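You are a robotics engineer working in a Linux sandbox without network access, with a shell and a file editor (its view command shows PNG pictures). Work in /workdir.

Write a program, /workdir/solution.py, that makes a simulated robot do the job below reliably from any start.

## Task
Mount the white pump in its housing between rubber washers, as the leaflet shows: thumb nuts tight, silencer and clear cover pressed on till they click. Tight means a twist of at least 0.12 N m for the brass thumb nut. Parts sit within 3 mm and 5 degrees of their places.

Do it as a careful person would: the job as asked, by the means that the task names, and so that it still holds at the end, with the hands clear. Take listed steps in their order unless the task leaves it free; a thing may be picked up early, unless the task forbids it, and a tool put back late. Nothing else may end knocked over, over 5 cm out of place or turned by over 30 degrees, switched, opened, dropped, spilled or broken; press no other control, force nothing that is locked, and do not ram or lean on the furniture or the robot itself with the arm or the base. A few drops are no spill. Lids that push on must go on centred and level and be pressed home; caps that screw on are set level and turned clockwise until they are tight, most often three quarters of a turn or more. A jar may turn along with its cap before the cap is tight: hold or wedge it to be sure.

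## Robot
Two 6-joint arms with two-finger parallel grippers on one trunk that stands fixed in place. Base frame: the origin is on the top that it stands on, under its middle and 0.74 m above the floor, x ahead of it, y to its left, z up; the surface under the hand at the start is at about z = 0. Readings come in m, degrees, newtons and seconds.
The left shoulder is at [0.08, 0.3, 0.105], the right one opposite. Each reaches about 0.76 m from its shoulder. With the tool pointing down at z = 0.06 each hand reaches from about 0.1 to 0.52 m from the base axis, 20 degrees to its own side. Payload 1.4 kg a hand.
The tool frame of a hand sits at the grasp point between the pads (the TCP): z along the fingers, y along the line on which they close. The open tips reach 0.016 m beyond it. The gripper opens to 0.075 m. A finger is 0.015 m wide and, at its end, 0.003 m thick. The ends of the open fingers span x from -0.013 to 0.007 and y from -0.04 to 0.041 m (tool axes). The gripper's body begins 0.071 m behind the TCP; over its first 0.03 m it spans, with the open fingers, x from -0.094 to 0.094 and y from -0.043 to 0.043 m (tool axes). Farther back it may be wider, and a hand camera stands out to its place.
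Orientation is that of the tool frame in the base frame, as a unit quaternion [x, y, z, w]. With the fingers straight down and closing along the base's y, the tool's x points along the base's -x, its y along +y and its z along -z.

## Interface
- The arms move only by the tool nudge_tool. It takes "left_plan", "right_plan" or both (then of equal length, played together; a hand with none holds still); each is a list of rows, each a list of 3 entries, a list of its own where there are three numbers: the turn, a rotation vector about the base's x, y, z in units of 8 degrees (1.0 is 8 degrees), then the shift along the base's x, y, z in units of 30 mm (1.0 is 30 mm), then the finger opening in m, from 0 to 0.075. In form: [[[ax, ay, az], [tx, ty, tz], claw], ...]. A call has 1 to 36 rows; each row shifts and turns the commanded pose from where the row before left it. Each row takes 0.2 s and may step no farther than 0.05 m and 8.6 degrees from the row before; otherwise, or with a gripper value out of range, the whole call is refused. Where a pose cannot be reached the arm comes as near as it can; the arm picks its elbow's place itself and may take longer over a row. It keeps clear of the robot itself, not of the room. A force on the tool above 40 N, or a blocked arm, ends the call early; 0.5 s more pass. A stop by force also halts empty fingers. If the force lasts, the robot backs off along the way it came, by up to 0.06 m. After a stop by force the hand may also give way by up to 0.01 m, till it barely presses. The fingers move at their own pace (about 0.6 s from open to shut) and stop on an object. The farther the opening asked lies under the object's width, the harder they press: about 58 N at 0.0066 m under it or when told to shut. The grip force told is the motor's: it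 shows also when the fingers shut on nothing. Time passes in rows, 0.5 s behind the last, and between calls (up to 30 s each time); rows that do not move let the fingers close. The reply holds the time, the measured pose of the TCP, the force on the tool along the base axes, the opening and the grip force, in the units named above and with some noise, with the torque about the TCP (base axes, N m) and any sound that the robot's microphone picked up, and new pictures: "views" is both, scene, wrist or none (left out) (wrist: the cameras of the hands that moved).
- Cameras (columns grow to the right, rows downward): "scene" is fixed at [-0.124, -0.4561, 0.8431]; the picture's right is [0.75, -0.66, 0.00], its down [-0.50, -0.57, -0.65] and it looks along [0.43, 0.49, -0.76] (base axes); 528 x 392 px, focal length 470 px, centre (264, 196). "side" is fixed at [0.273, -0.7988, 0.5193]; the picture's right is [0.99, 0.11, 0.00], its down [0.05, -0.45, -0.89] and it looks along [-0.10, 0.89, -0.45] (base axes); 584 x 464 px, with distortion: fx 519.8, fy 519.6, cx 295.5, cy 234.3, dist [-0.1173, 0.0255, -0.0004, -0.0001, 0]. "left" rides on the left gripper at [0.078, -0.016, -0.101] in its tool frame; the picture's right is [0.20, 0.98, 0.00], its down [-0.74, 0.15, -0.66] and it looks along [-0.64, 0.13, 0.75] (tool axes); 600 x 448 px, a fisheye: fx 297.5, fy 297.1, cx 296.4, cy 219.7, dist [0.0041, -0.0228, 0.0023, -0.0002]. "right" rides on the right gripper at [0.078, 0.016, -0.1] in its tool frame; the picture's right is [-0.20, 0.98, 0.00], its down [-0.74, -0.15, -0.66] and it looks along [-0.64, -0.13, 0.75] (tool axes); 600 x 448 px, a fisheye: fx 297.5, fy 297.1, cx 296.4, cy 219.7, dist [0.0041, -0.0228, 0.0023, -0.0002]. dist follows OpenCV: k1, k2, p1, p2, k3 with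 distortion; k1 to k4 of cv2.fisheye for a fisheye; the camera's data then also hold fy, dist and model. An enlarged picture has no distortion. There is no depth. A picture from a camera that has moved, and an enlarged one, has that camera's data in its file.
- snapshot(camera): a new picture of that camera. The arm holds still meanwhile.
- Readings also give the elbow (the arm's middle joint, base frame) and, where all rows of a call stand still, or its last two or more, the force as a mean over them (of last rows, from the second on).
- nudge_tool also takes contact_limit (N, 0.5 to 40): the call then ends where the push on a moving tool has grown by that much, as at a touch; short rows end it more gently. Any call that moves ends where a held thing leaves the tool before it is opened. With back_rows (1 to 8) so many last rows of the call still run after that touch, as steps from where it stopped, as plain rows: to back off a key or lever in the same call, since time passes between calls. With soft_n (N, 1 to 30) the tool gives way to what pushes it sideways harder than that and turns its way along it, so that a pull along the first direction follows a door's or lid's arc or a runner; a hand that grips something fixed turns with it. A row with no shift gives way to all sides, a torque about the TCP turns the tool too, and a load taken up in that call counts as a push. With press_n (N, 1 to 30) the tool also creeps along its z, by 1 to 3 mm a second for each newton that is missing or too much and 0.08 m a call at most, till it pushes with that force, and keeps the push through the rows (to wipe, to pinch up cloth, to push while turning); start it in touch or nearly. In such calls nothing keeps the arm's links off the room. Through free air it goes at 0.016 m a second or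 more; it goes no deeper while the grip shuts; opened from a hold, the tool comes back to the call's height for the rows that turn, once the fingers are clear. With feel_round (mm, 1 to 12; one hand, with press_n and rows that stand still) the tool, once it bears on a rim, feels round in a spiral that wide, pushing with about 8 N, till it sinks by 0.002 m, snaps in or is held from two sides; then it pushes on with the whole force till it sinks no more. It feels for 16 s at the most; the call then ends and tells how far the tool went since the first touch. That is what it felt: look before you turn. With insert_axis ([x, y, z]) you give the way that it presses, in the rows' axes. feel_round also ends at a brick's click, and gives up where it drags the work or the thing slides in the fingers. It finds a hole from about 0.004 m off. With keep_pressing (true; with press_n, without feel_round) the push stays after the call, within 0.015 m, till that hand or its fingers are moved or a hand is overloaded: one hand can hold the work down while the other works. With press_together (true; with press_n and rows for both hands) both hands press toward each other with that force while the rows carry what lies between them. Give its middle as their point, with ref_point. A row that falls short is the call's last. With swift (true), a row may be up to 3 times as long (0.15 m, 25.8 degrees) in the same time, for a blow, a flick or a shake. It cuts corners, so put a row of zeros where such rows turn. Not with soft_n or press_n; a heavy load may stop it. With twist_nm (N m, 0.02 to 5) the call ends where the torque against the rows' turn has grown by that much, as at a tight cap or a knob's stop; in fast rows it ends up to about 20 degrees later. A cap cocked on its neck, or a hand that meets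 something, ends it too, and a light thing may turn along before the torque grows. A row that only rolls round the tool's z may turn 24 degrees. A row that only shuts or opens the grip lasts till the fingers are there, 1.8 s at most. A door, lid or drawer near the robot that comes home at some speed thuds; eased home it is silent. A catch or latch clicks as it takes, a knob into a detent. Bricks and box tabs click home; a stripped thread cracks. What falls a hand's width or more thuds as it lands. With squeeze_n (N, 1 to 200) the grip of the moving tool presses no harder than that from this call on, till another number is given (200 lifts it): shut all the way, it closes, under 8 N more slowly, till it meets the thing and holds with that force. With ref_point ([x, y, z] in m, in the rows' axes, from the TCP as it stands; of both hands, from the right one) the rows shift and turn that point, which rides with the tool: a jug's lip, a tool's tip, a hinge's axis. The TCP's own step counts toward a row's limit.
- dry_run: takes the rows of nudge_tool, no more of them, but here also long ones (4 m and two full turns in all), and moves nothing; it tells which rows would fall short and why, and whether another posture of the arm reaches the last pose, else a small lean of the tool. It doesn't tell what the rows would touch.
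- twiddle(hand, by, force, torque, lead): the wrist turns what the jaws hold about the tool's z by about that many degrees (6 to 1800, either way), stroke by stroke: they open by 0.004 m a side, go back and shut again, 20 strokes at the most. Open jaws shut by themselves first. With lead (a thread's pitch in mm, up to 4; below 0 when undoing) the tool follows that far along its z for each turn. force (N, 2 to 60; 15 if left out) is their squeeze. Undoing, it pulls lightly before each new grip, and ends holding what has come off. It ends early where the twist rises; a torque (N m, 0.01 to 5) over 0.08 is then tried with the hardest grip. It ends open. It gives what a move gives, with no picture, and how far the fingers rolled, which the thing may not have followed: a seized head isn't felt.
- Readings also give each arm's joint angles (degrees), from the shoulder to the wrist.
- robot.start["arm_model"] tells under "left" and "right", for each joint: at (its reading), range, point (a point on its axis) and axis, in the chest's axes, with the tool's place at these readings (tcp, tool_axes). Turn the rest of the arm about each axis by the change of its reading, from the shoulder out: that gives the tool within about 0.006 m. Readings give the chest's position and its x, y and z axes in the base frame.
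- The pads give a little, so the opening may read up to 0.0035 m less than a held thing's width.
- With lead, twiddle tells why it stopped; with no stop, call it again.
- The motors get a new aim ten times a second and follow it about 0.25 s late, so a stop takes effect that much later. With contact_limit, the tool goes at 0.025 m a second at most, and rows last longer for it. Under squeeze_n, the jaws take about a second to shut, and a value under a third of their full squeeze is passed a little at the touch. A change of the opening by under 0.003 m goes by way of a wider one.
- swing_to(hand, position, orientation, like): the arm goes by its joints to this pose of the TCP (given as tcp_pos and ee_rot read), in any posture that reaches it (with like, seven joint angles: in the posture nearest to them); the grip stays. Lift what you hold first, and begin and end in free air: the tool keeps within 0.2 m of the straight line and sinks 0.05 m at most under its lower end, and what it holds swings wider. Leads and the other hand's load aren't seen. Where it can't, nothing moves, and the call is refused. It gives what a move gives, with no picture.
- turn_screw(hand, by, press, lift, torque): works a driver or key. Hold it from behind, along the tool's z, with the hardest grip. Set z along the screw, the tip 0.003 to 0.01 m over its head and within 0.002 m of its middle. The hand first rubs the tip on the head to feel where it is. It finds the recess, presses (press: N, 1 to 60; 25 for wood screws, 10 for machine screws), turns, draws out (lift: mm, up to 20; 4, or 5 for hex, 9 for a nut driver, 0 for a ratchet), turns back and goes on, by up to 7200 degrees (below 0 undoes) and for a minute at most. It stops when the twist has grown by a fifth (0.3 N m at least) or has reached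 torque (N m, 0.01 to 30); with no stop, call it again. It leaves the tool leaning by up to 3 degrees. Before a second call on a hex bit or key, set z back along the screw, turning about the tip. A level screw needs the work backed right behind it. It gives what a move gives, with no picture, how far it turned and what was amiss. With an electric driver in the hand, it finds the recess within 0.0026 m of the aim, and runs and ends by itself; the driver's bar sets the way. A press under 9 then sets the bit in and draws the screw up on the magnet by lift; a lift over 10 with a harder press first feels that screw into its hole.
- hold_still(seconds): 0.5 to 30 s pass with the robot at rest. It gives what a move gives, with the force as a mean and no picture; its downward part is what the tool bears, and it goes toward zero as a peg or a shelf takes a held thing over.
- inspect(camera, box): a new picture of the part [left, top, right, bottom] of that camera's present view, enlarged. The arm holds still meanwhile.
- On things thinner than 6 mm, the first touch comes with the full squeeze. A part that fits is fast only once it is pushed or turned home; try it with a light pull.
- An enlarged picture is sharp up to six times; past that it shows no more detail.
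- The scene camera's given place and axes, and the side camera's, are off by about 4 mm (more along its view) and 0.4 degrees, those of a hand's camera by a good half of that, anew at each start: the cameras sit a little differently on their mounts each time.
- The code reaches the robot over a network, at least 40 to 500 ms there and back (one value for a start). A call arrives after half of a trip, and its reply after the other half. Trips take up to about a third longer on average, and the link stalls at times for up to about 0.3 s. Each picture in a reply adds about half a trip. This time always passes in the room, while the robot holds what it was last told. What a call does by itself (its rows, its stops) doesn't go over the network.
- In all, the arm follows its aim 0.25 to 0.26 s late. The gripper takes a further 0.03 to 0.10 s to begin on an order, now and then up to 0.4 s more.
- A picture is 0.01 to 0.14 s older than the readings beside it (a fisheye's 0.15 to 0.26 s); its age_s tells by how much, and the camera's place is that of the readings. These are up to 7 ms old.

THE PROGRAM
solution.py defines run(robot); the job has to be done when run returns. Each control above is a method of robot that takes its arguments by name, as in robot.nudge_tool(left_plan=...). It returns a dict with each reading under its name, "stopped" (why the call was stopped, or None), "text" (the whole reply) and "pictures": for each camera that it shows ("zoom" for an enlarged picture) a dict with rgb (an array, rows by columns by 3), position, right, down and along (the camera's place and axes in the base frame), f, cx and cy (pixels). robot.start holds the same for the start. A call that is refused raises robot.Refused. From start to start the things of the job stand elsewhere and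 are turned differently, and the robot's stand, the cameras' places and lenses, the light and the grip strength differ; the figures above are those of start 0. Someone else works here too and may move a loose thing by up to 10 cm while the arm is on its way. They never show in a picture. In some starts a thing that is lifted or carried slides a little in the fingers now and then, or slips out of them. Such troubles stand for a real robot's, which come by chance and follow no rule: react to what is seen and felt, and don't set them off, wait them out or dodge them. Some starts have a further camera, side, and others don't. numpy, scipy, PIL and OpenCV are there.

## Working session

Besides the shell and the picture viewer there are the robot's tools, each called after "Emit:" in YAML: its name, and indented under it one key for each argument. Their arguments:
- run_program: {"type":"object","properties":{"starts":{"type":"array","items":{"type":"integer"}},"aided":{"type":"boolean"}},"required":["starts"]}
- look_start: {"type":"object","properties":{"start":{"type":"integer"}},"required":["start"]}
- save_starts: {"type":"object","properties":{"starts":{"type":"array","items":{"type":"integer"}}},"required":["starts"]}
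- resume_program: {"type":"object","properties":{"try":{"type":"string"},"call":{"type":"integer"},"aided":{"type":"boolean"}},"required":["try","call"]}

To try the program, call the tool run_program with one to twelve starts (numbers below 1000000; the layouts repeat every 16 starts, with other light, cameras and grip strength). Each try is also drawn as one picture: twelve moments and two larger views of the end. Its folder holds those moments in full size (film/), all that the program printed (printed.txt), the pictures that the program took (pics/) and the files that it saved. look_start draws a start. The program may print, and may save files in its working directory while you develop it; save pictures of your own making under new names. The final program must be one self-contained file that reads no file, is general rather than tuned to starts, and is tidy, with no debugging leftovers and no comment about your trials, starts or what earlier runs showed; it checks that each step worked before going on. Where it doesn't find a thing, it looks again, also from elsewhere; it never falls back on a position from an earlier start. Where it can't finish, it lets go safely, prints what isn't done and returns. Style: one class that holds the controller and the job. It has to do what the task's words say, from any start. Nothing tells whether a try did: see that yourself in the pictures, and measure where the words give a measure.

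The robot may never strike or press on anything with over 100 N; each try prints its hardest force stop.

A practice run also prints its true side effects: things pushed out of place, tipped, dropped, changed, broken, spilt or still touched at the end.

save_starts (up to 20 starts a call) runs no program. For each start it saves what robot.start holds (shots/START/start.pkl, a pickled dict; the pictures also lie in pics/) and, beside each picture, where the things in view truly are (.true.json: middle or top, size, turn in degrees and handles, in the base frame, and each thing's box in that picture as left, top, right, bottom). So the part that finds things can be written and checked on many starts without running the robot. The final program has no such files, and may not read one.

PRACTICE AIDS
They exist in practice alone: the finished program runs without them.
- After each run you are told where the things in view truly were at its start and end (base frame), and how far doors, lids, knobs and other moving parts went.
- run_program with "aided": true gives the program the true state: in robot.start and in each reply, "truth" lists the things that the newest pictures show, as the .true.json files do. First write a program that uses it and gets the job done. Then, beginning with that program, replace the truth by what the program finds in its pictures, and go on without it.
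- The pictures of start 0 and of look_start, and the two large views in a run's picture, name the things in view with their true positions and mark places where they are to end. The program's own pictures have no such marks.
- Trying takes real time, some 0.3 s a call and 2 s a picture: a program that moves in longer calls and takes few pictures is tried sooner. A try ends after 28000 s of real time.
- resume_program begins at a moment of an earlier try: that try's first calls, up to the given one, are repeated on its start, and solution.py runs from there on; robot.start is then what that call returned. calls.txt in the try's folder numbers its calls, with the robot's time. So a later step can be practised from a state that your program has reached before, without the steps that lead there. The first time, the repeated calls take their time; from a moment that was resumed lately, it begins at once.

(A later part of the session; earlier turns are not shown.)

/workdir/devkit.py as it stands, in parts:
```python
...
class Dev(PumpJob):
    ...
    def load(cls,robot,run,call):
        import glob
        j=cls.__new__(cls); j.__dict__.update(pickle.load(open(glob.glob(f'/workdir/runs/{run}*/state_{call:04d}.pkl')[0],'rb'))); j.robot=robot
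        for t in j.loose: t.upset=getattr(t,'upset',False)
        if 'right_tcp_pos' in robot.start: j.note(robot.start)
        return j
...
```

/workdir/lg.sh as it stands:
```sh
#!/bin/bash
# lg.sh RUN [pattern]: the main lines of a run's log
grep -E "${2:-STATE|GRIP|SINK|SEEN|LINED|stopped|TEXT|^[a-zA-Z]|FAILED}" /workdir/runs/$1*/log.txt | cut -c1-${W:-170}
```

```bash
cd /workdir && W=170 ./lg.sh 028_start55 "GRIP|MEAS|PUTDOWN|^[a-zA-Z]|HELD|  sil|stopped|TEXT|settle" | awk '/GAVE UP could not tip nut/{f=1} f' | head -16; ls runs/028_start55/fit | sed -n '25,40p'; python - <<'E'
import pickle,numpy as np
L=pickle.load(open('/workdir/runs/028_start55/log.pkl','rb'))
for i in range(106,116):
    n,k,r=L[i]
    if n=='nudge_tool': print(i,len(k.get('right_plan',k.get('left_plan'))),r['t'],r['right_tcp_pos'],r['right_joint angles'],r['right_elbow'],r['right_ft_force'],r['stopped'])
    else: print(i,n)
E
```

```text
GAVE UP could not tip nut
#105 GRIP silencer [ 324.2 -332.8   16.1] [-0. -0. -1.] right yaw -7 tilt -32 dry runs 0
#107   silencer_s 0.81/1.00 x3 warm -0.86 1.00 L123 at [ 319.6 -333.2    9. ] moved [-4.7 -0.4  0.9]mm [-0.4  0.6 -0. ]deg
#110 settle x3 [ 3.5  0.8 17.5]mm [ 0.8 -2.9  0.3]deg
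#111   silencer_s 0.80/1.00 x3 warm -0.86 1.00 L118 at [ 318.9 -333.     5.9] moved [-0.7  0.2 -3.1]mm [-0.4  0.5  0. ]deg
  #112 nudge_tool stopped: stopped in row 4 (right hand): the force on the tool passed its limit at 48 N (the readings are from after the stop); the commanded pose is now
  #112 TEXT stops so far: 1, the hardest at 48 N
tip silencer: stopped in row 4 (right hand): the force on the tool passed its limit at 48 N (the readings are from after the stop); the commanded pose is now the measured
#112 GRIP silencer [ 319.1 -332.8   13.9] [-0.02 -0.02 -1.  ] right yaw -7 tilt -32 dry runs 0
  #113 TEXT stops so far: 1, the hardest at 48 N
#114   silencer_s 0.80/1.00 x3 warm -0.88 1.00 L104 at [ 319.6 -333.1    8.5] moved [ 0.6 -0.2  2.8]mm [-0.5  0.8 -0. ]deg
#114   silencer_s_91_2 0.29/1.00 x3 warm -0.66 0.56 L98 at [ 319.9 -336.5    6.6] moved 
#114   silencer_s_90_-117 0.30/1.00 x3 warm -0.75 0.63 L94 at [ 319.6 -333.4    4.4] moved 
#114   silencer_s_179_-139 0.81/1.00 x3 warm -0.88 1.00 L104 at [ 319.6 -333.1    6.7] moved [ 0.7 -0.1  1. ]mm [-0.6  0.7 -0. ]deg
#114 MEAS silencer True [ 319.6 -333.1    8.5] [0.01 0.01 1.  ] TRUTH [ 328. -332.    8.] tilt 0 yaw -59.0
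  #115 TEXT stops so far: 1, the hardest at 48 N
0039_washer_s.jpg
0040_washer_s.jpg
0041_washer_s.jpg
0042_pump_s.jpg
0043_pump_s.jpg
0046_silencer_s.jpg
0047_cover_s.jpg
0048_cover_s.jpg
0049_cover_s.jpg
0050_cover_s.jpg
0051_cover_s.jpg
0052_pump_s.jpg
0055_silencer_s.jpg
0056_cover_s.jpg
0057_cover_s.jpg
0059_nut_s.jpg
106 12 182.5 [0.3358, -0.3322, 0.0561] [-6.6, 35.4, 0.0, 82.9, 86.1, 89.1, -3.7] [0.232, -0.32, 0.32] [-3.2, 0.9, 1.3] None
107 inspect
108 3 184.0 [0.3344, -0.3335, 0.0549] [-7.0, 37.6, 0.0, 81.2, 88.3, 88.6, -4.7] [0.2402, -0.3221, 0.3141] [-5.4, 0.2, 12.2] None
109 2 184.9 [0.3341, -0.334, 0.0539] [-7.1, 37.8, 0.0, 81.2, 88.2, 88.6, -4.9] [0.2402, -0.3221, 0.3141] [-9.8, 1.1, 20.1] None
110 2 185.9 [0.3341, -0.3335, 0.0517] [-7.1, 38.2, 0.0, 81.2, 88.1, 88.4, -5.2] [0.2421, -0.323, 0.312] [-10.2, -0.1, 24.8] None
111 inspect
112 5 187.4 [0.3362, -0.3329, 0.0566] [-7.2, 37.3, 0.0, 80.9, 88.3, 87.7, -6.1] [0.2391, -0.3229, 0.315] [-2.4, 0.3, 1.0] stopped in row 4 (right hand): the force on the tool passed its limit at 48 N (the readings are from after the stop); the commanded pose is now the measured one
113 12 190.4 [0.3289, -0.334, 0.0544] [-6.9, 36.1, 0.0, 83.5, 87.0, 89.7, -3.3] [0.234, -0.321, 0.318] [-2.9, -0.4, 5.4] None
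114 inspect
115 3 193.7 [0.3296, -0.3349, 0.0528] [-7.0, 37.6, 0.0, 82.2, 88.3, 89.2, -5.2] [0.2399, -0.322, 0.3142] [-17.3, 1.2, 15.9] None
```

View /workdir/runs/028_start55/film.png

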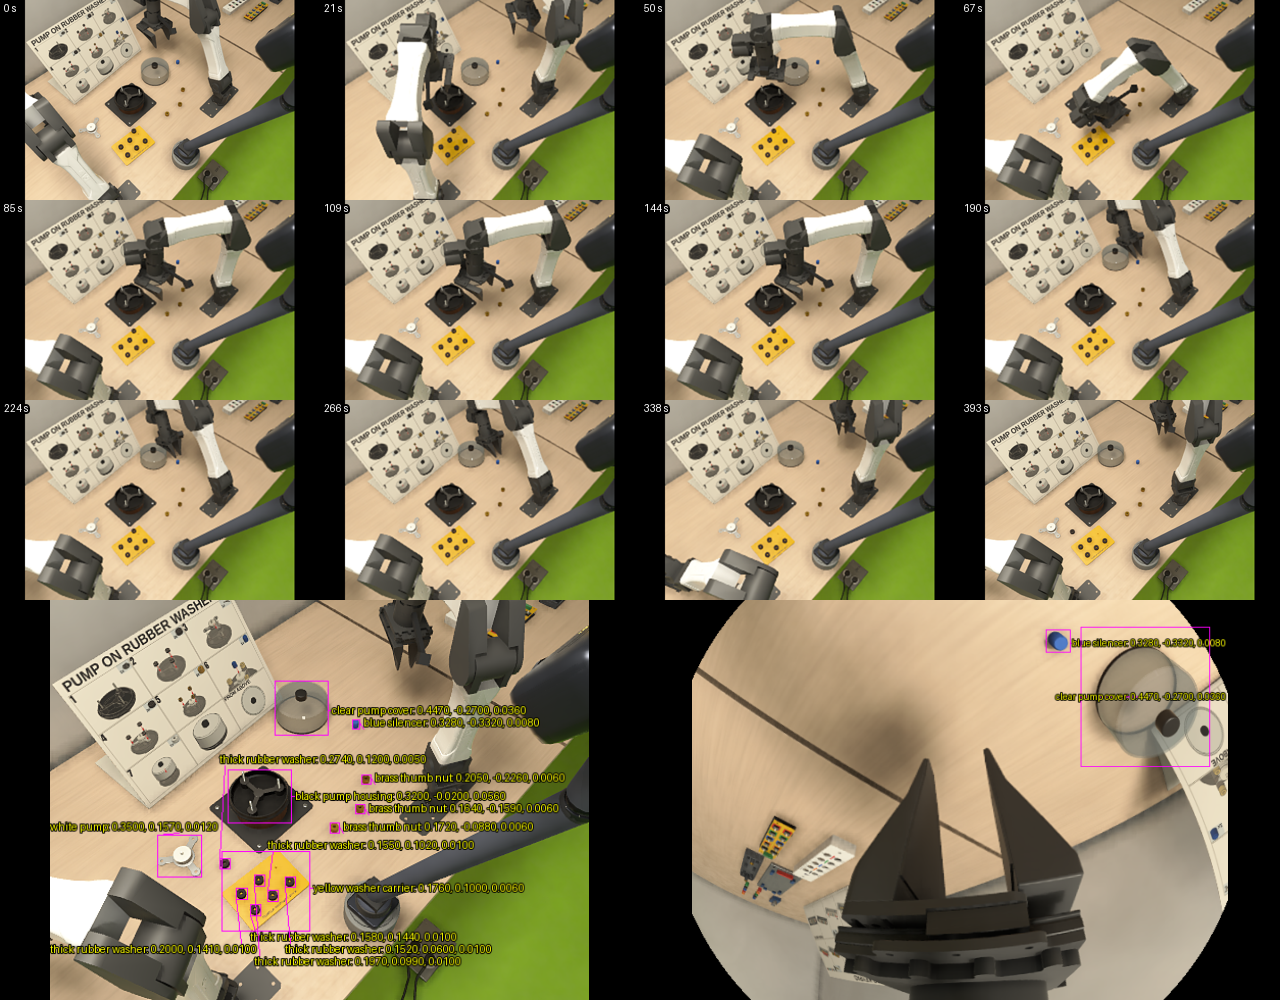

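```bash
cd /workdir && W=125 ./lg.sh 028_start49 "GRIP|MEAS|PUTDOWN|^[a-zA-Z]|HELD|  nut|  sil|SINK" | awk '/GRIP/&&!f{f=1} f' | grep -v "^#[0-9]*   [a-z]* " | sed 's/moved.*//; s/warm//' | head -120
```

```text
#59 GRIP nut [ 339.5 -133.9   15.2] [ 0.01  0.   -1.  ] left yaw -162 tilt -32 dry runs 0
#62   nut_s 0.81/1.00 x3  1.28 1.00 L134 at [ 336.  -133.5    9.7] 
#64   nut_s 0.81/1.00 x3  1.27 1.00 L142 at [ 335.4 -133.7    9.3] 
#70   nut_s 0.65/0.83 x3  1.29 1.00 L119 at [ 333.2 -134.    33.3] 
#70 HELD w 0.0169 [-4.6  1.1 17.8]mm [  42.8  -13.2 -160.3]deg
#73 SINK to 4.0: z 11.7 [ 6.6  1.5 -0.4]mm [ 0.5 -1.6  0.3]deg strain [-6.4 -1.5 -7.5] F [-0.1, -0.9, 3.9] w 0.0159 
#76 PUTDOWN nut righting 149 at [310.  380.   10.3] [ 0.88  0.38 -0.28]
#76 GRIP nut [304.7 377.7  12. ] [ 0.88  0.38 -0.28] left yaw 18 tilt -32 dry runs 0
#78   nut_s 0.26/0.98 x3  1.29 0.73 L77 at [321.  380.3   3.4] 
#78   nut_s_90_-163 0.66/1.00 x3  0.93 0.50 L83 at [317.3 381.8   9.3] 
#78   nut_s_90_17 0.57/1.00 x3  1.51 0.87 L73 at [317.3 381.8   9.2] 
#78   nut_s_179_97 0.30/1.00 x3  1.45 0.79 L72 at [320.2 382.5   7.4] 
#78 MEAS nut True [317.3 381.8   9.3] [-0.96 -0.29  0.01] TRUTH [318. 373.   8.] tilt 90 yaw 107.0
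#82   nut_s_89_-163 0.67/1.00 x3  0.91 0.50 L95 at [317.8 381.7   9.6] 
#82 MEAS nut True [317.8 381.7   9.6] [-0.96 -0.29  0.01] TRUTH [318. 373.   8.] tilt 90 yaw 107.0
#86   nut_95_-163 0.76/0.70  1.14 1.00 L63 at [318.2 383.5  35.5] 
#86   nut_s_95_-162 0.71/0.78 x3  1.22 0.87 L65 at [317.7 385.1  35.8] 
#86 HELD w 0.0161 [-6.4  0.1  8.7]mm [-157.3    1.    86.4]deg
#88 SINK to -5.7: z 0.7 [ 4.2 -2.9 -1.6]mm [-0.6 -1.3 -0.1]deg strain [-3.9  2.7 -6.2] F [-0.1, 0.7, 4.1] w 0.0161 
#91 PUTDOWN nut righting 58 at [370.  140.    8.1] [ 0.23 -0.1   0.97]
#91 GRIP nut [371.4 139.4  13.9] [-0.23  0.1  -0.97] left yaw 78 tilt -32 dry runs 0
#93   nut_s 0.82/1.00 x3  0.08 0.00 L247 at [373.5 136.6   3.1] 
#93   nut_s_89_167 0.41/0.99 x3  0.23 0.15 L162 at [377.6 142.    8.7] 
#93   nut_s_91_-13 0.56/0.98 x3  0.24 0.16 L127 at [377.6 142.    8.9] 
#93   nut_s_180_119 0.76/1.00 x3  0.08 0.00 L247 at [373.5 136.6   2.7] 
#93 MEAS nut False [370.  140.    8.1] [-0.23  0.1  -0.97] no truth
fetch nut: the nut is not where it was
#96   nut_s 0.74/1.00 x3  1.35 1.00 L85 at [374.8 139.1   4.2] 
#96   nut_s_90_87 0.30/1.00 x3  1.28 0.60 L85 at [371.7 142.1   7.1] 
#96   nut_s_90_-105 0.26/1.00 x3  1.32 0.65 L82 at [368.1 138.    9. ] 
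#96   nut_s_179_109 0.64/1.00 x3  1.34 1.00 L84 at [375.  139.1   3.9] 
#96 MEAS nut True [374.8 139.1   4.2] [ 0.   -0.01  1.  ] no truth
#96 GRIP nut [374.8 139.2  -1.8]  left yaw -27 tilt 0 dry runs 0
#98   nut_s 0.67/1.00 x3  1.42 1.00 L55 at [375.3 136.2   4.7] 
#98   nut_s_91_-116 0.40/0.97 x3  0.34 0.13 L83 at [387.6 125.4   6.8] 
#98   nut_s_90_78 0.35/1.00 x3  1.19 0.56 L67 at [376.2 138.8   7. ] 
#98   nut_s_180_145 0.58/1.00 x3  1.42 1.00 L56 at [375.3 136.2   4.8] 
#98 MEAS nut True [375.3 136.2   4.7] [ 0. -0.  1.] no truth
#100   nut_s 0.60/1.00 x3  1.44 1.00 L51 at [375.  135.4   4.8] 
#100 MEAS nut True [375.  135.4   4.8] [0.01 0.   1.  ] no truth
#106   nut_s 0.57/0.67 x3  1.46 1.00 L42 at [375.5 133.9  31.7] 
#106 HELD w 0.0161 [-0.6  0.1 16.7]mm [  0.    0.8 -27.1]deg
#108 SINK to -8.0: z 2.0 [-0.4 -0.7  2. ]mm [-0.3 -0.1  0. ]deg strain [ 0.5  0.6 -9.9] F [1.0, -4.1, 5.3] w 0.0161 
#111 PUTDOWN nut righting 1 at [190. -20.   6.] [0. 0. 1.]
#112   nut_s 0.67/1.00 x3  1.42 1.00 L54 at [188.7 -20.1  10. ] 
#112   nut_s_90_50 0.33/1.00 x3  1.30 0.74 L64 at [192.3 -20.3   8.1] 
#112   nut_s_90_-157 0.45/0.97 x3  0.32 0.11 L89 at [187.7 -40.1   8.4] 
#112   nut_s_179_137 0.61/1.00 x3  1.41 1.00 L54 at [188.7 -20.2  10. ] 
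#112 MEAS nut True [188.7 -20.1  10. ] [ 0.01 -0.01  1.  ] no truth
#132 GRIP silencer [ 134.7 -178.7   18.5] [-0. -0. -1.] left yaw -186 tilt -32 dry runs 20
#135   silencer_s 0.79/1.00 x3  -0.93 1.00 L88 at [ 132.5 -182.2   15.7] 
#139   silencer_s 0.79/1.00 x3  -0.93 1.00 L93 at [ 132.2 -182.2   15.9] 
tip silencer: the fingers do not get about the silencer
#143 GRIP silencer [ 132.2 -182.1   23.9] [ 0.01 -0.02 -1.  ] right yaw 59 tilt -32 dry runs 1
#147   silencer_s 0.77/1.00 x3  -0.97 1.00 L80 at [ 133.9 -177.8   11. ] 
#147   silencer_s_89_28 0.24/1.00 x3  -0.58 0.56 L75 at [ 134.4 -179.6   13.2] 
#147   silencer_s_91_-138 0.28/1.00 x3  0.25 0.32 L84 at [ 136.6 -181.6   14.7] 
#147   silencer_s_180_-142 0.78/1.00 x3  -0.98 1.00 L80 at [ 133.8 -177.9    9.3] 
#147 MEAS silencer True [ 133.9 -177.8   11. ] [0.01 0.   1.  ] no truth
#150   silencer_s 0.79/1.00 x3  -0.83 1.00 L78 at [ 133.8 -176.6   10.6] 
#150 MEAS silencer True [ 133.8 -176.6   10.6] [ 0.01 -0.    1.  ] no truth
#156   silencer_s 0.78/0.67 x3  -0.81 1.00 L61 at [ 131.6 -174.8   37.4] 
#156 HELD w 0.0148 [-7.1  0.1 20.2]mm [-16.8 -28.5  56.7]deg
#158 SINK to 3.9: z 10.9 [ 5.  -1.7 -1. ]mm [-0.4 -1.2  0.1]deg strain [-4.9  1.6 -6.9] F [-2.5, 1.2, 5.9] w 0.0148 
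#161 PUTDOWN silencer righting 148 at [ 310.  -380.     9.8] [ 0.92 -0.28 -0.26]
#161 GRIP silencer [ 302.6 -377.7   11.9] [ 0.92 -0.28 -0.26] right yaw -18 tilt -24 dry runs 0
#163   silencer_s 0.30/1.00 x3  -1.09 1.00 L88 at [ 310.8 -381.    14.4] 
#163   silencer_s_90_164 0.76/1.00 x3  -0.89 1.00 L74 at [ 311.2 -381.4    9.7] 
#163   silencer_s_92_74 0.60/1.00 x3  -0.84 0.71 L85 at [ 311.7 -381.4   12.4] 
#163   silencer_s_178_-122 0.35/1.00 x3  -1.10 1.00 L89 at [ 310.6 -381.    12.8] 
#163 MEAS silencer True [ 311.2 -381.4    9.7] [-0.96  0.28  0.01] no truth
#165   silencer_s_89_164 0.76/1.00 x3  -0.78 1.00 L81 at [ 311.2 -381.1    9.8] 
#165 MEAS silencer True [ 311.2 -381.1    9.8] [-0.96  0.27  0.01] no truth
#169   silencer_89_164 0.75/0.67  -0.77 1.00 L60 at [ 311.6 -380.6   34.5] 
#169   silencer_s_89_164 0.75/0.67 x3  -0.77 1.00 L60 at [ 311.6 -380.6   34.6] 
#169 HELD w 0.015 [-8.8  0.   9.7]mm [-150.5    0.1   98.5]deg
#171 SINK to -4.8: z 3.7 [ 1.7 -4.3  0.6]mm [-1.  -0.6 -0.3]deg strain [-1.6  3.9 -8.4] F [-1.0, 3.0, 5.5] w 0.015 
#174 PUTDOWN silencer righting 66 at [ 230.  -500.    10.5] [ 0.26 -0.3   0.92]
#174 GRIP silencer [ 232.1 -502.4   17.9] [-0.26  0.3  -0.92] right yaw -155 tilt -32 dry runs 0
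#176   silencer_s 0.69/1.00 x3  -0.96 1.00 L106 at [ 230.6 -505.6   11.7] 
#176   silencer_s_90_178 0.36/0.82 x3  -0.03 0.45 L102 at [ 230.  -509.7    9.1] 
#176   silencer_s_90_12 0.40/0.83 x3  0.17 0.44 L105 at [ 231.3 -509.8    8.8] 
#176   silencer_s_179_128 0.80/1.00 x3  -0.95 1.00 L106 at [ 230.6 -505.5    9.9] 
#176 MEAS silencer True [ 230.6 -505.5    9.9] [-0.01  0.01 -1.  ] no truth
#178   silencer_s_179_-134 0.81/1.00 x3  -0.88 1.00 L101 at [ 230.8 -505.6    9.6] 
#178 MEAS silencer True [ 230.8 -505.6    9.6] [-0.01 -0.01 -1.  ] no truth
#182   silencer_179_-138 0.80/0.66  -0.83 1.00 L90 at [ 230.8 -506.3   36.9] 
#182   silencer_s_179_-140 0.80/0.67 x3  -0.83 1.00 L90 at [ 230.8 -506.3   37. ] 
#182 HELD w 0.015 [ 2.3 -0.1  6.3]mm [162.   34.8  47.5]deg
#184 SINK to 3.7: z 11.1 [ 0.7 -2.  -0.6]mm [-0.3 -0.  -0.1]deg strain [-0.8  1.9 -7.4] F [-1.4, 3.1, 10.4] w 0.0149 
#187 PUTDOWN silencer righting 147 at [ 190.  -620.     9.7] [ 0.38 -0.89 -0.24]
#187 GRIP silencer [ 187.  -612.9   11.7] [ 0.38 -0.89 -0.24] right yaw -68 tilt -16 dry runs 0
#189   silencer_s 0.37/1.00 x3  -1.12 1.00 L79 at [ 192.5 -622.5    6.2] 
#189   silencer_s_91_23 0.48/1.00 x3  -0.81 0.60 L83 at [ 190.6 -618.     5.8] 
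#189   silencer_s_90_113 0.51/1.00 x3  -1.07 1.00 L82 at [ 190.7 -618.4    9.7] 
#189   silencer_s_179_158 0.42/1.00 x3  -1.13 1.00 L78 at [ 191.4 -619.4   10.9] 
#189 MEAS silencer True [ 190.6 -618.     5.8] [ 0.92  0.38 -0.02] no truth
fetch silencer: the silencer lies otherwise than was thought
#189 GRIP silencer [ 183.2 -621.1    6. ] [ 0.92  0.38 -0.02] right yaw 21 tilt -32 dry runs 0
#191   silencer_s 0.30/1.00 x3  -1.02 1.00 L54 at [ 191.3 -622.7    8.4] 
#191   silencer_s_89_21 0.55/1.00 x3  -0.92 0.85 L59 at [ 190.  -618.9    7. ] 
#191   silencer_s_90_-158 0.52/1.00 x3  -0.82 0.82 L59 at [ 190.  -619.     6.1] 
#191   silencer_s_179_151 0.34/1.00 x3  -1.03 1.00 L54 at [ 191.3 -622.7    6.7] 
#191 MEAS silencer True [ 190.  -618.9    7. ] [0.93 0.36 0.01] no truth
#193   silencer_s_89_21 0.48/1.00 x3  -0.89 0.92 L53 at [ 189.7 -619.3    6.5] 
#193 MEAS silencer True [ 189.7 -619.3    6.5] [0.93 0.36 0.01] no truth
#197   silencer_90_21 0.49/0.80  -0.94 0.92 L42 at [ 188.5 -619.4   30.7] 
#197   silencer_s_90_21 0.53/0.88 x3  -0.95 0.89 L43 at [ 188.8 -620.1   30.8] 
#197 HELD w 0.0154 [ 3.8 -0.7 20.3]mm [ 0.1 57.3 -0.6]deg
#199 SINK to -6.0: z -1.5 [ 3.5 -1.1 -3.5]mm [-0.3 -0.6 -0.1]deg strain [-3.3  1.  -4.3] F [1.5, 0.0, 3.6] w 0.0154 
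#202 PUTDOWN silencer righting 57 at [ 350.  -480.     9.7] [ 0.21 -0.13  0.97]
#202 GRIP silencer [ 348.3 -479.     2. ]  right yaw 28 tilt -8 dry runs 0
#204   silencer_s 0.21/1.00 x3  -1.01 0.85 L99 at [ 350.2 -476.2    8.3] 
#204   silencer_s_91_58 0.51/1.00 x3  -1.01 1.00 L83 at [ 349.1 -479.5   10.3] 
#204   silencer_s_89_-121 0.76/1.00 x3  -0.78 1.00 L75 at [ 349.3 -479.8    9.2] 
#204   silencer_s_179_-97 0.24/1.00 x3  -1.01 0.89 L90 at [ 347.6 -478.8    9.1] 
#204 MEAS silencer True [ 349.3 -479.8    9.2] [-0.52 -0.85  0.01] no truth
fetch silencer: the silencer lies otherwise than was thought
#204 GRIP silencer [ 353.5 -473.     9.1] [-0.52 -0.85  0.01] right yaw -61 tilt -32 dry runs 0
#207   silencer_s 0.28/1.00 x3  -1.07 1.00 L105 at [ 351.9 -478.2   12.2] 
```

```bash
cd /workdir && ls runs/028_start49/fit | awk -F_ '$1>=176' | tr '\n' ' ' | cut -c1-200; cat > tmp/raw.py <<'E'
import sys,pickle,cv2,numpy as np,glob
ims=[]; cache={}
for a in sys.argv[2:]:
    run,n=a.split(':')
    if run not in cache: cache[run]=pickle.load(open(glob.glob(f'/workdir/runs/{run}*')[0]+'/log.pkl','rb'))
    im=cv2.imdecode(list(cache[run][int(n)][2]['pictures'].values())[0]['rgb'],1)[:,:,::-1]
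    h=int(sys.argv[1]); im=cv2.resize(im[300-h:300+h,300-h:300+h],(300,300),interpolation=cv2.INTER_AREA)
    im=(255*(im/255.)**.7).astype(np.uint8).copy(); cv2.putText(im,a,(3,13),0,.45,(0,255,0),1,cv2.LINE_AA); ims.append(im)
while len(ims)%4: ims.append(ims[0]*0)
cv2.imwrite('/workdir/tmp/m.png',np.vstack([np.hstack(ims[i:i+4]) for i in range(0,len(ims),4)]))
E
for r in 52 54; do W=125 ./lg.sh 028_start$r "MEAS (wash|sil)" | cut -c1-90; done; python tmp/raw.py 200 028_start49:{82,93,165,178,189,191,204,150}
```

```text
0176_silencer_s.jpg 0176_silencer_s_179_128.jpg 0176_silencer_s_90_12.jpg 0176_silencer_s_90_178.jpg 0178_silencer_s_179_-134.jpg 0182_silencer_179_-138.jpg 0182_silencer_s_179_-140.jpg 0189_silencer_
#123 MEAS silencer True [ 251.2 -481.5    8.5] [-0.73  0.69  0.  ] no truth
#125 MEAS silencer True [ 250.7 -481.9    8.5] [-0.73  0.69  0.  ] no truth
#137 MEAS silencer True [ 196.7 -608.    11.2] [-0.02 -0.02 -1.  ] no truth
#139 MEAS silencer True [ 196.8 -607.7   11.1] [-0.02 -0.02 -1.  ] no truth
#153 MEAS silencer True [189.9 -17.5   9.8] [0.41 0.91 0.  ] no truth
#155 MEAS silencer True [189.7 -17.4  10.1] [0.41 0.91 0.  ] no truth
#166 MEAS silencer True [ 368.3 -463.4    7.9] [0.01 0.01 1.  ] no truth
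#168 MEAS silencer True [ 369.3 -461.8    7.5] [0.01 0.02 1.  ] no truth
#179 MEAS silencer True [205.7 -80.6   9.1] [ 0. -0.  1.] no truth
#196 MEAS washer True [384.4 340.5   9.2] [-0.99 -0.11  0.01] no truth
#198 MEAS washer True [384.5 340.2   9. ] [-0.99 -0.11  0.01] no truth
#211 MEAS washer True [344.6 124.4   6.2] [-0. -0.  1.] no truth
#216 MEAS washer True [345.7 123.1   4.8] [-0.   -0.01  1.  ] no truth
#218 MEAS washer True [345.8 122.5   4.5] [ 0. -0.  1.] no truth
#229 MEAS washer True [390.2 199.3   4. ] [ 0.   -0.01  1.  ] no truth
#149 MEAS silencer True [ 315.6 -403.2    8.7] [-0.93  0.37  0.  ] TRUTH [ 311. -405.    8
#151 MEAS silencer True [ 315.3 -404.     9. ] [-0.93  0.37  0.  ] TRUTH [ 311. -405.    8
#166 MEAS silencer True [ 236.8 -505.5   10.9] [-0.01 -0.02 -1.  ] TRUTH [ 231. -504.    8
#168 MEAS silencer True [ 236.3 -505.7   10.9] [-0.02 -0.02 -1.  ] TRUTH [ 231. -504.    8
#181 MEAS silencer True [186.2  23.3   8.1] [ 0.37  0.93 -0.  ] TRUTH [185.  23.   8.] til
#183 MEAS silencer True [185.2  22.9   8.4] [ 0.37  0.93 -0.  ] TRUTH [185.  23.   8.] til
#194 MEAS silencer True [393.3 282.4   5.9] [ 0.01 -0.01  1.  ] TRUTH [396. 277.   8.] til
#196 MEAS silencer True [393.3 282.8   5.5] [ 0.01 -0.01  1.  ] TRUTH [396. 277.   8.] til
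#206 MEAS silencer True [328.8 400.3   7.9] [ 0.02 -0.01  1.  ] TRUTH [334. 394.   8.] til
#221 MEAS washer True [321.9 216.    4.4] [ 0.01 -0.01  1.  ] TRUTH [324. 211.   5.] tilt 
#223 MEAS washer True [320.9 214.4   4. ] [ 0.   -0.01  1.  ] TRUTH [324. 211.   5.] tilt 
#226 MEAS washer True [321.4 215.    4. ] [ 0.01 -0.01  1.  ] TRUTH [324. 211.   5.] tilt 
#239 MEAS washer True [309.   58.2  12.2] [-0.81  0.58  0.01] TRUTH [307.  56.   9.] tilt 
#242 MEAS washer True [307.   59.7  13.1] [-0.82  0.58  0.01] TRUTH [307.  56.   9.] tilt 
#255 MEAS washer True [ 192.2 -626.2    8. ] [0.02 0.01 1.  ] TRUTH [ 187. -625.    5.] ti
#257 MEAS washer True [ 192.5 -625.9    8.4] [0.02 0.02 1.  ] TRUTH [ 187. -625.    5.] ti
#268 MEAS washer True [188.  -60.2   7.1] [ 0.01 -0.    1.  ] TRUTH [187. -63.   5.] tilt 
```

View /workdir/tmp/m.png

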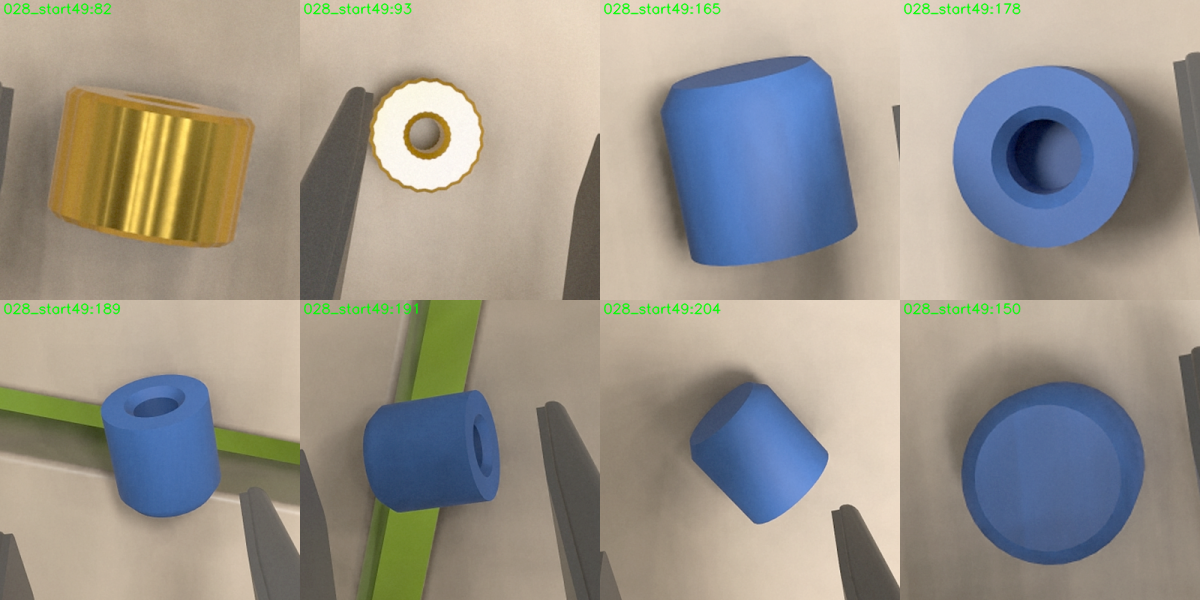

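```bash
cd /workdir && W=125 ./lg.sh 028_start52 "MEAS wash|GRIP wash|PUTDOWN wash|  washer" | awk '/GRIP/&&!f{f=1} f' | cut -c1-80 | head -24; W=125 ./lg.sh 028_start54 "MEAS wash" | cut -c1-5,60-120; python tmp/raw.py 200 028_start52:{184,186,196,198,211,216,218,229}
```

```text
#179 GRIP washer [288.   89.5  14.8] [ 0. -0. -1.] left yaw 17 tilt -32 dry runs
#182   washer_s 0.82/1.00 x3 warm 0.11 1.00 L54 at [288.4  91.3   8.5] moved [ 0
#185   washer_s 0.81/1.00 x3 warm 0.07 1.00 L52 at [288.7  91.3   9.2] moved [ 0
#189   washer 0.79/0.77 warm 0.06 1.00 L45 at [287.9  91.8  35.3] moved [ 0.  -0
#189   washer_s 0.79/0.77 x3 warm 0.07 1.00 L45 at [287.9  91.8  35.3] moved [-0
#194 PUTDOWN washer righting 149 at [390.  340.   10.4] [ 0.96  0.11 -0.27]
#194 GRIP washer [385.7 339.5  11.6] [ 0.96  0.11 -0.27] left yaw 7 tilt -16 dry
#196   washer_s 0.16/1.00 x3 warm 0.19 1.00 L85 at [389.6 338.7   3. ] moved [-0
#196   washer_s_90_-174 0.67/1.00 x3 warm 0.15 1.00 L61 at [384.4 340.5   9.2] m
#196 MEAS washer True [384.4 340.5   9.2] [-0.99 -0.11  0.01] no truth
#198   washer_s_89_-174 0.65/1.00 x3 warm 0.16 1.00 L51 at [384.5 340.2   9. ] m
#198 MEAS washer True [384.5 340.2   9. ] [-0.99 -0.11  0.01] no truth
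#202   washer_89_-174 0.60/0.72 warm 0.14 1.00 L43 at [385.6 340.7  34.2] moved 
#202   washer_s_89_-174 0.60/0.72 x3 warm 0.15 1.00 L43 at [385.6 340.7  34.2] m
#207 PUTDOWN washer righting 74 at [350.  120.    8.8] [ 0.45 -0.27  0.85]
#207 GRIP washer [352.  118.8  12.6] [-0.45  0.27 -0.85] right yaw 160 tilt -24 
#211   washer_s 0.78/1.00 x3 warm 0.19 1.00 L51 at [344.6 124.4   6.2] moved [-5
#211   washer_s_90_-119 0.31/1.00 x3 warm 0.22 1.00 L74 at [342.8 119.7  10.3] m
#211 MEAS washer True [344.6 124.4   6.2] [-0. -0.  1.] no truth
#211 GRIP washer [344.6 124.4   1.7]  left yaw -107 tilt 10 dry runs 0
#216   washer_s 0.72/1.00 x3 warm 0.14 1.00 L36 at [345.7 123.1   4.8] moved [ 1
#216   washer_s_90_-101 0.31/1.00 x3 warm 0.14 1.00 L36 at [346.1 125.2   7.4] m
#216 MEAS washer True [345.7 123.1   4.8] [-0.   -0.01  1.  ] no truth
#218   washer_s 0.58/1.00 x3 warm 0.13 1.00 L27 at [345.8 122.5   4.5] moved [ 0
#221  ] TRUTH [324. 211.   5.] tilt 0 yaw -84.0
#223  ] TRUTH [324. 211.   5.] tilt 0 yaw -84.0
#226  ] TRUTH [324. 211.   5.] tilt 0 yaw -84.0
#239 1] TRUTH [307.  56.   9.] tilt 90 yaw -126.0
#242 1] TRUTH [307.  56.   9.] tilt 90 yaw -126.0
#255  ] TRUTH [ 187. -625.    5.] tilt 0 yaw 0.0
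#257  ] TRUTH [ 187. -625.    5.] tilt 0 yaw 0.0
#268  ] TRUTH [187. -63.   5.] tilt 0 yaw 125.0Traceback (most recent call last):
  File "/workdir/tmp/raw.py", line 6, in <module>
    im=cv2.imdecode(list(cache[run][int(n)][2]['pictures'].values())[0]['rgb'],1)[:,:,::-1]
                    ~~~~~~~~~~~~~~~~~~~~~~~~~~~~~~~~~~~~~~~~~~~~~~~~^^^
IndexError: list index out of range
```

View /workdir/tmp/m.png

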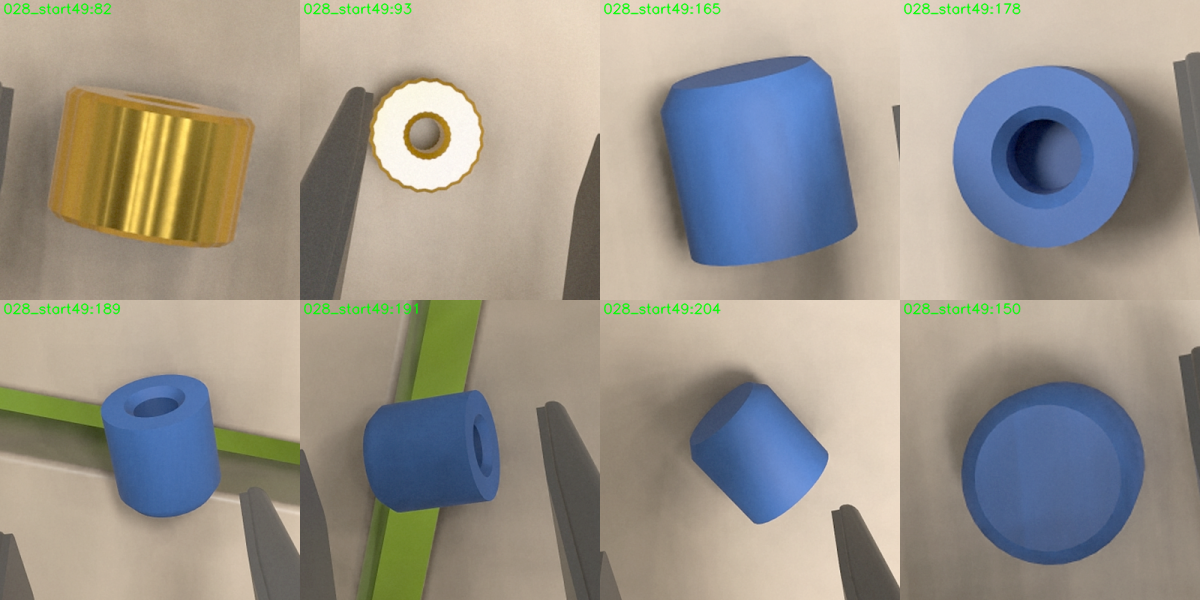

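```bash
cd /workdir && python tmp/raw.py 170 028_start52:{185,198,211,218} 028_start54:{223,242,255,257}; W=125 ./lg.sh 028_start54 "MEAS wash|GRIP wash|PUTDOWN wash" | cut -c1-110 | sed -n '1,14p'
```

```text
#206 GRIP washer [221.   98.9  16. ] [-0. -0. -1.] left yaw -21 tilt -32 dry runs 0
#219 PUTDOWN washer righting 148 at [310.  220.   10.3] [ 0.92 -0.3  -0.26]
#219 GRIP washer [305.9 221.4  11.5] [ 0.92 -0.3  -0.26] left yaw -18 tilt -32 dry runs 0
#221 MEAS washer True [321.9 216.    4.4] [ 0.01 -0.01  1.  ] TRUTH [324. 211.   5.] tilt 0 yaw -84.0
#221 GRIP washer [321.9 216.    8.9] [-0.01  0.01 -1.  ] left yaw 12 tilt -32 dry runs 0
#223 MEAS washer True [320.9 214.4   4. ] [ 0.   -0.01  1.  ] TRUTH [324. 211.   5.] tilt 0 yaw -84.0
#226 MEAS washer True [321.4 215.    4. ] [ 0.01 -0.01  1.  ] TRUTH [324. 211.   5.] tilt 0 yaw -84.0
#236 PUTDOWN washer righting 149 at [310.   60.   10.4] [ 0.7  -0.66 -0.27]
#236 GRIP washer [313.2  57.    9.1] [-0.7   0.66  0.27] right yaw 55 tilt -32 dry runs 0
#239 MEAS washer True [309.   58.2  12.2] [-0.81  0.58  0.01] TRUTH [307.  56.   9.] tilt 90 yaw -126.0
#242 MEAS washer True [307.   59.7  13.1] [-0.82  0.58  0.01] TRUTH [307.  56.   9.] tilt 90 yaw -126.0
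#253 PUTDOWN washer righting 53 at [ 190.  -620.     6.1] [ 0.07 -0.16  0.99]
#253 GRIP washer [ 189.7 -619.3    1.6]  right yaw -68 tilt -8 dry runs 0
#255 MEAS washer True [ 192.2 -626.2    8. ] [0.02 0.01 1.  ] TRUTH [ 187. -625.    5.] tilt 0 yaw 0.0
```

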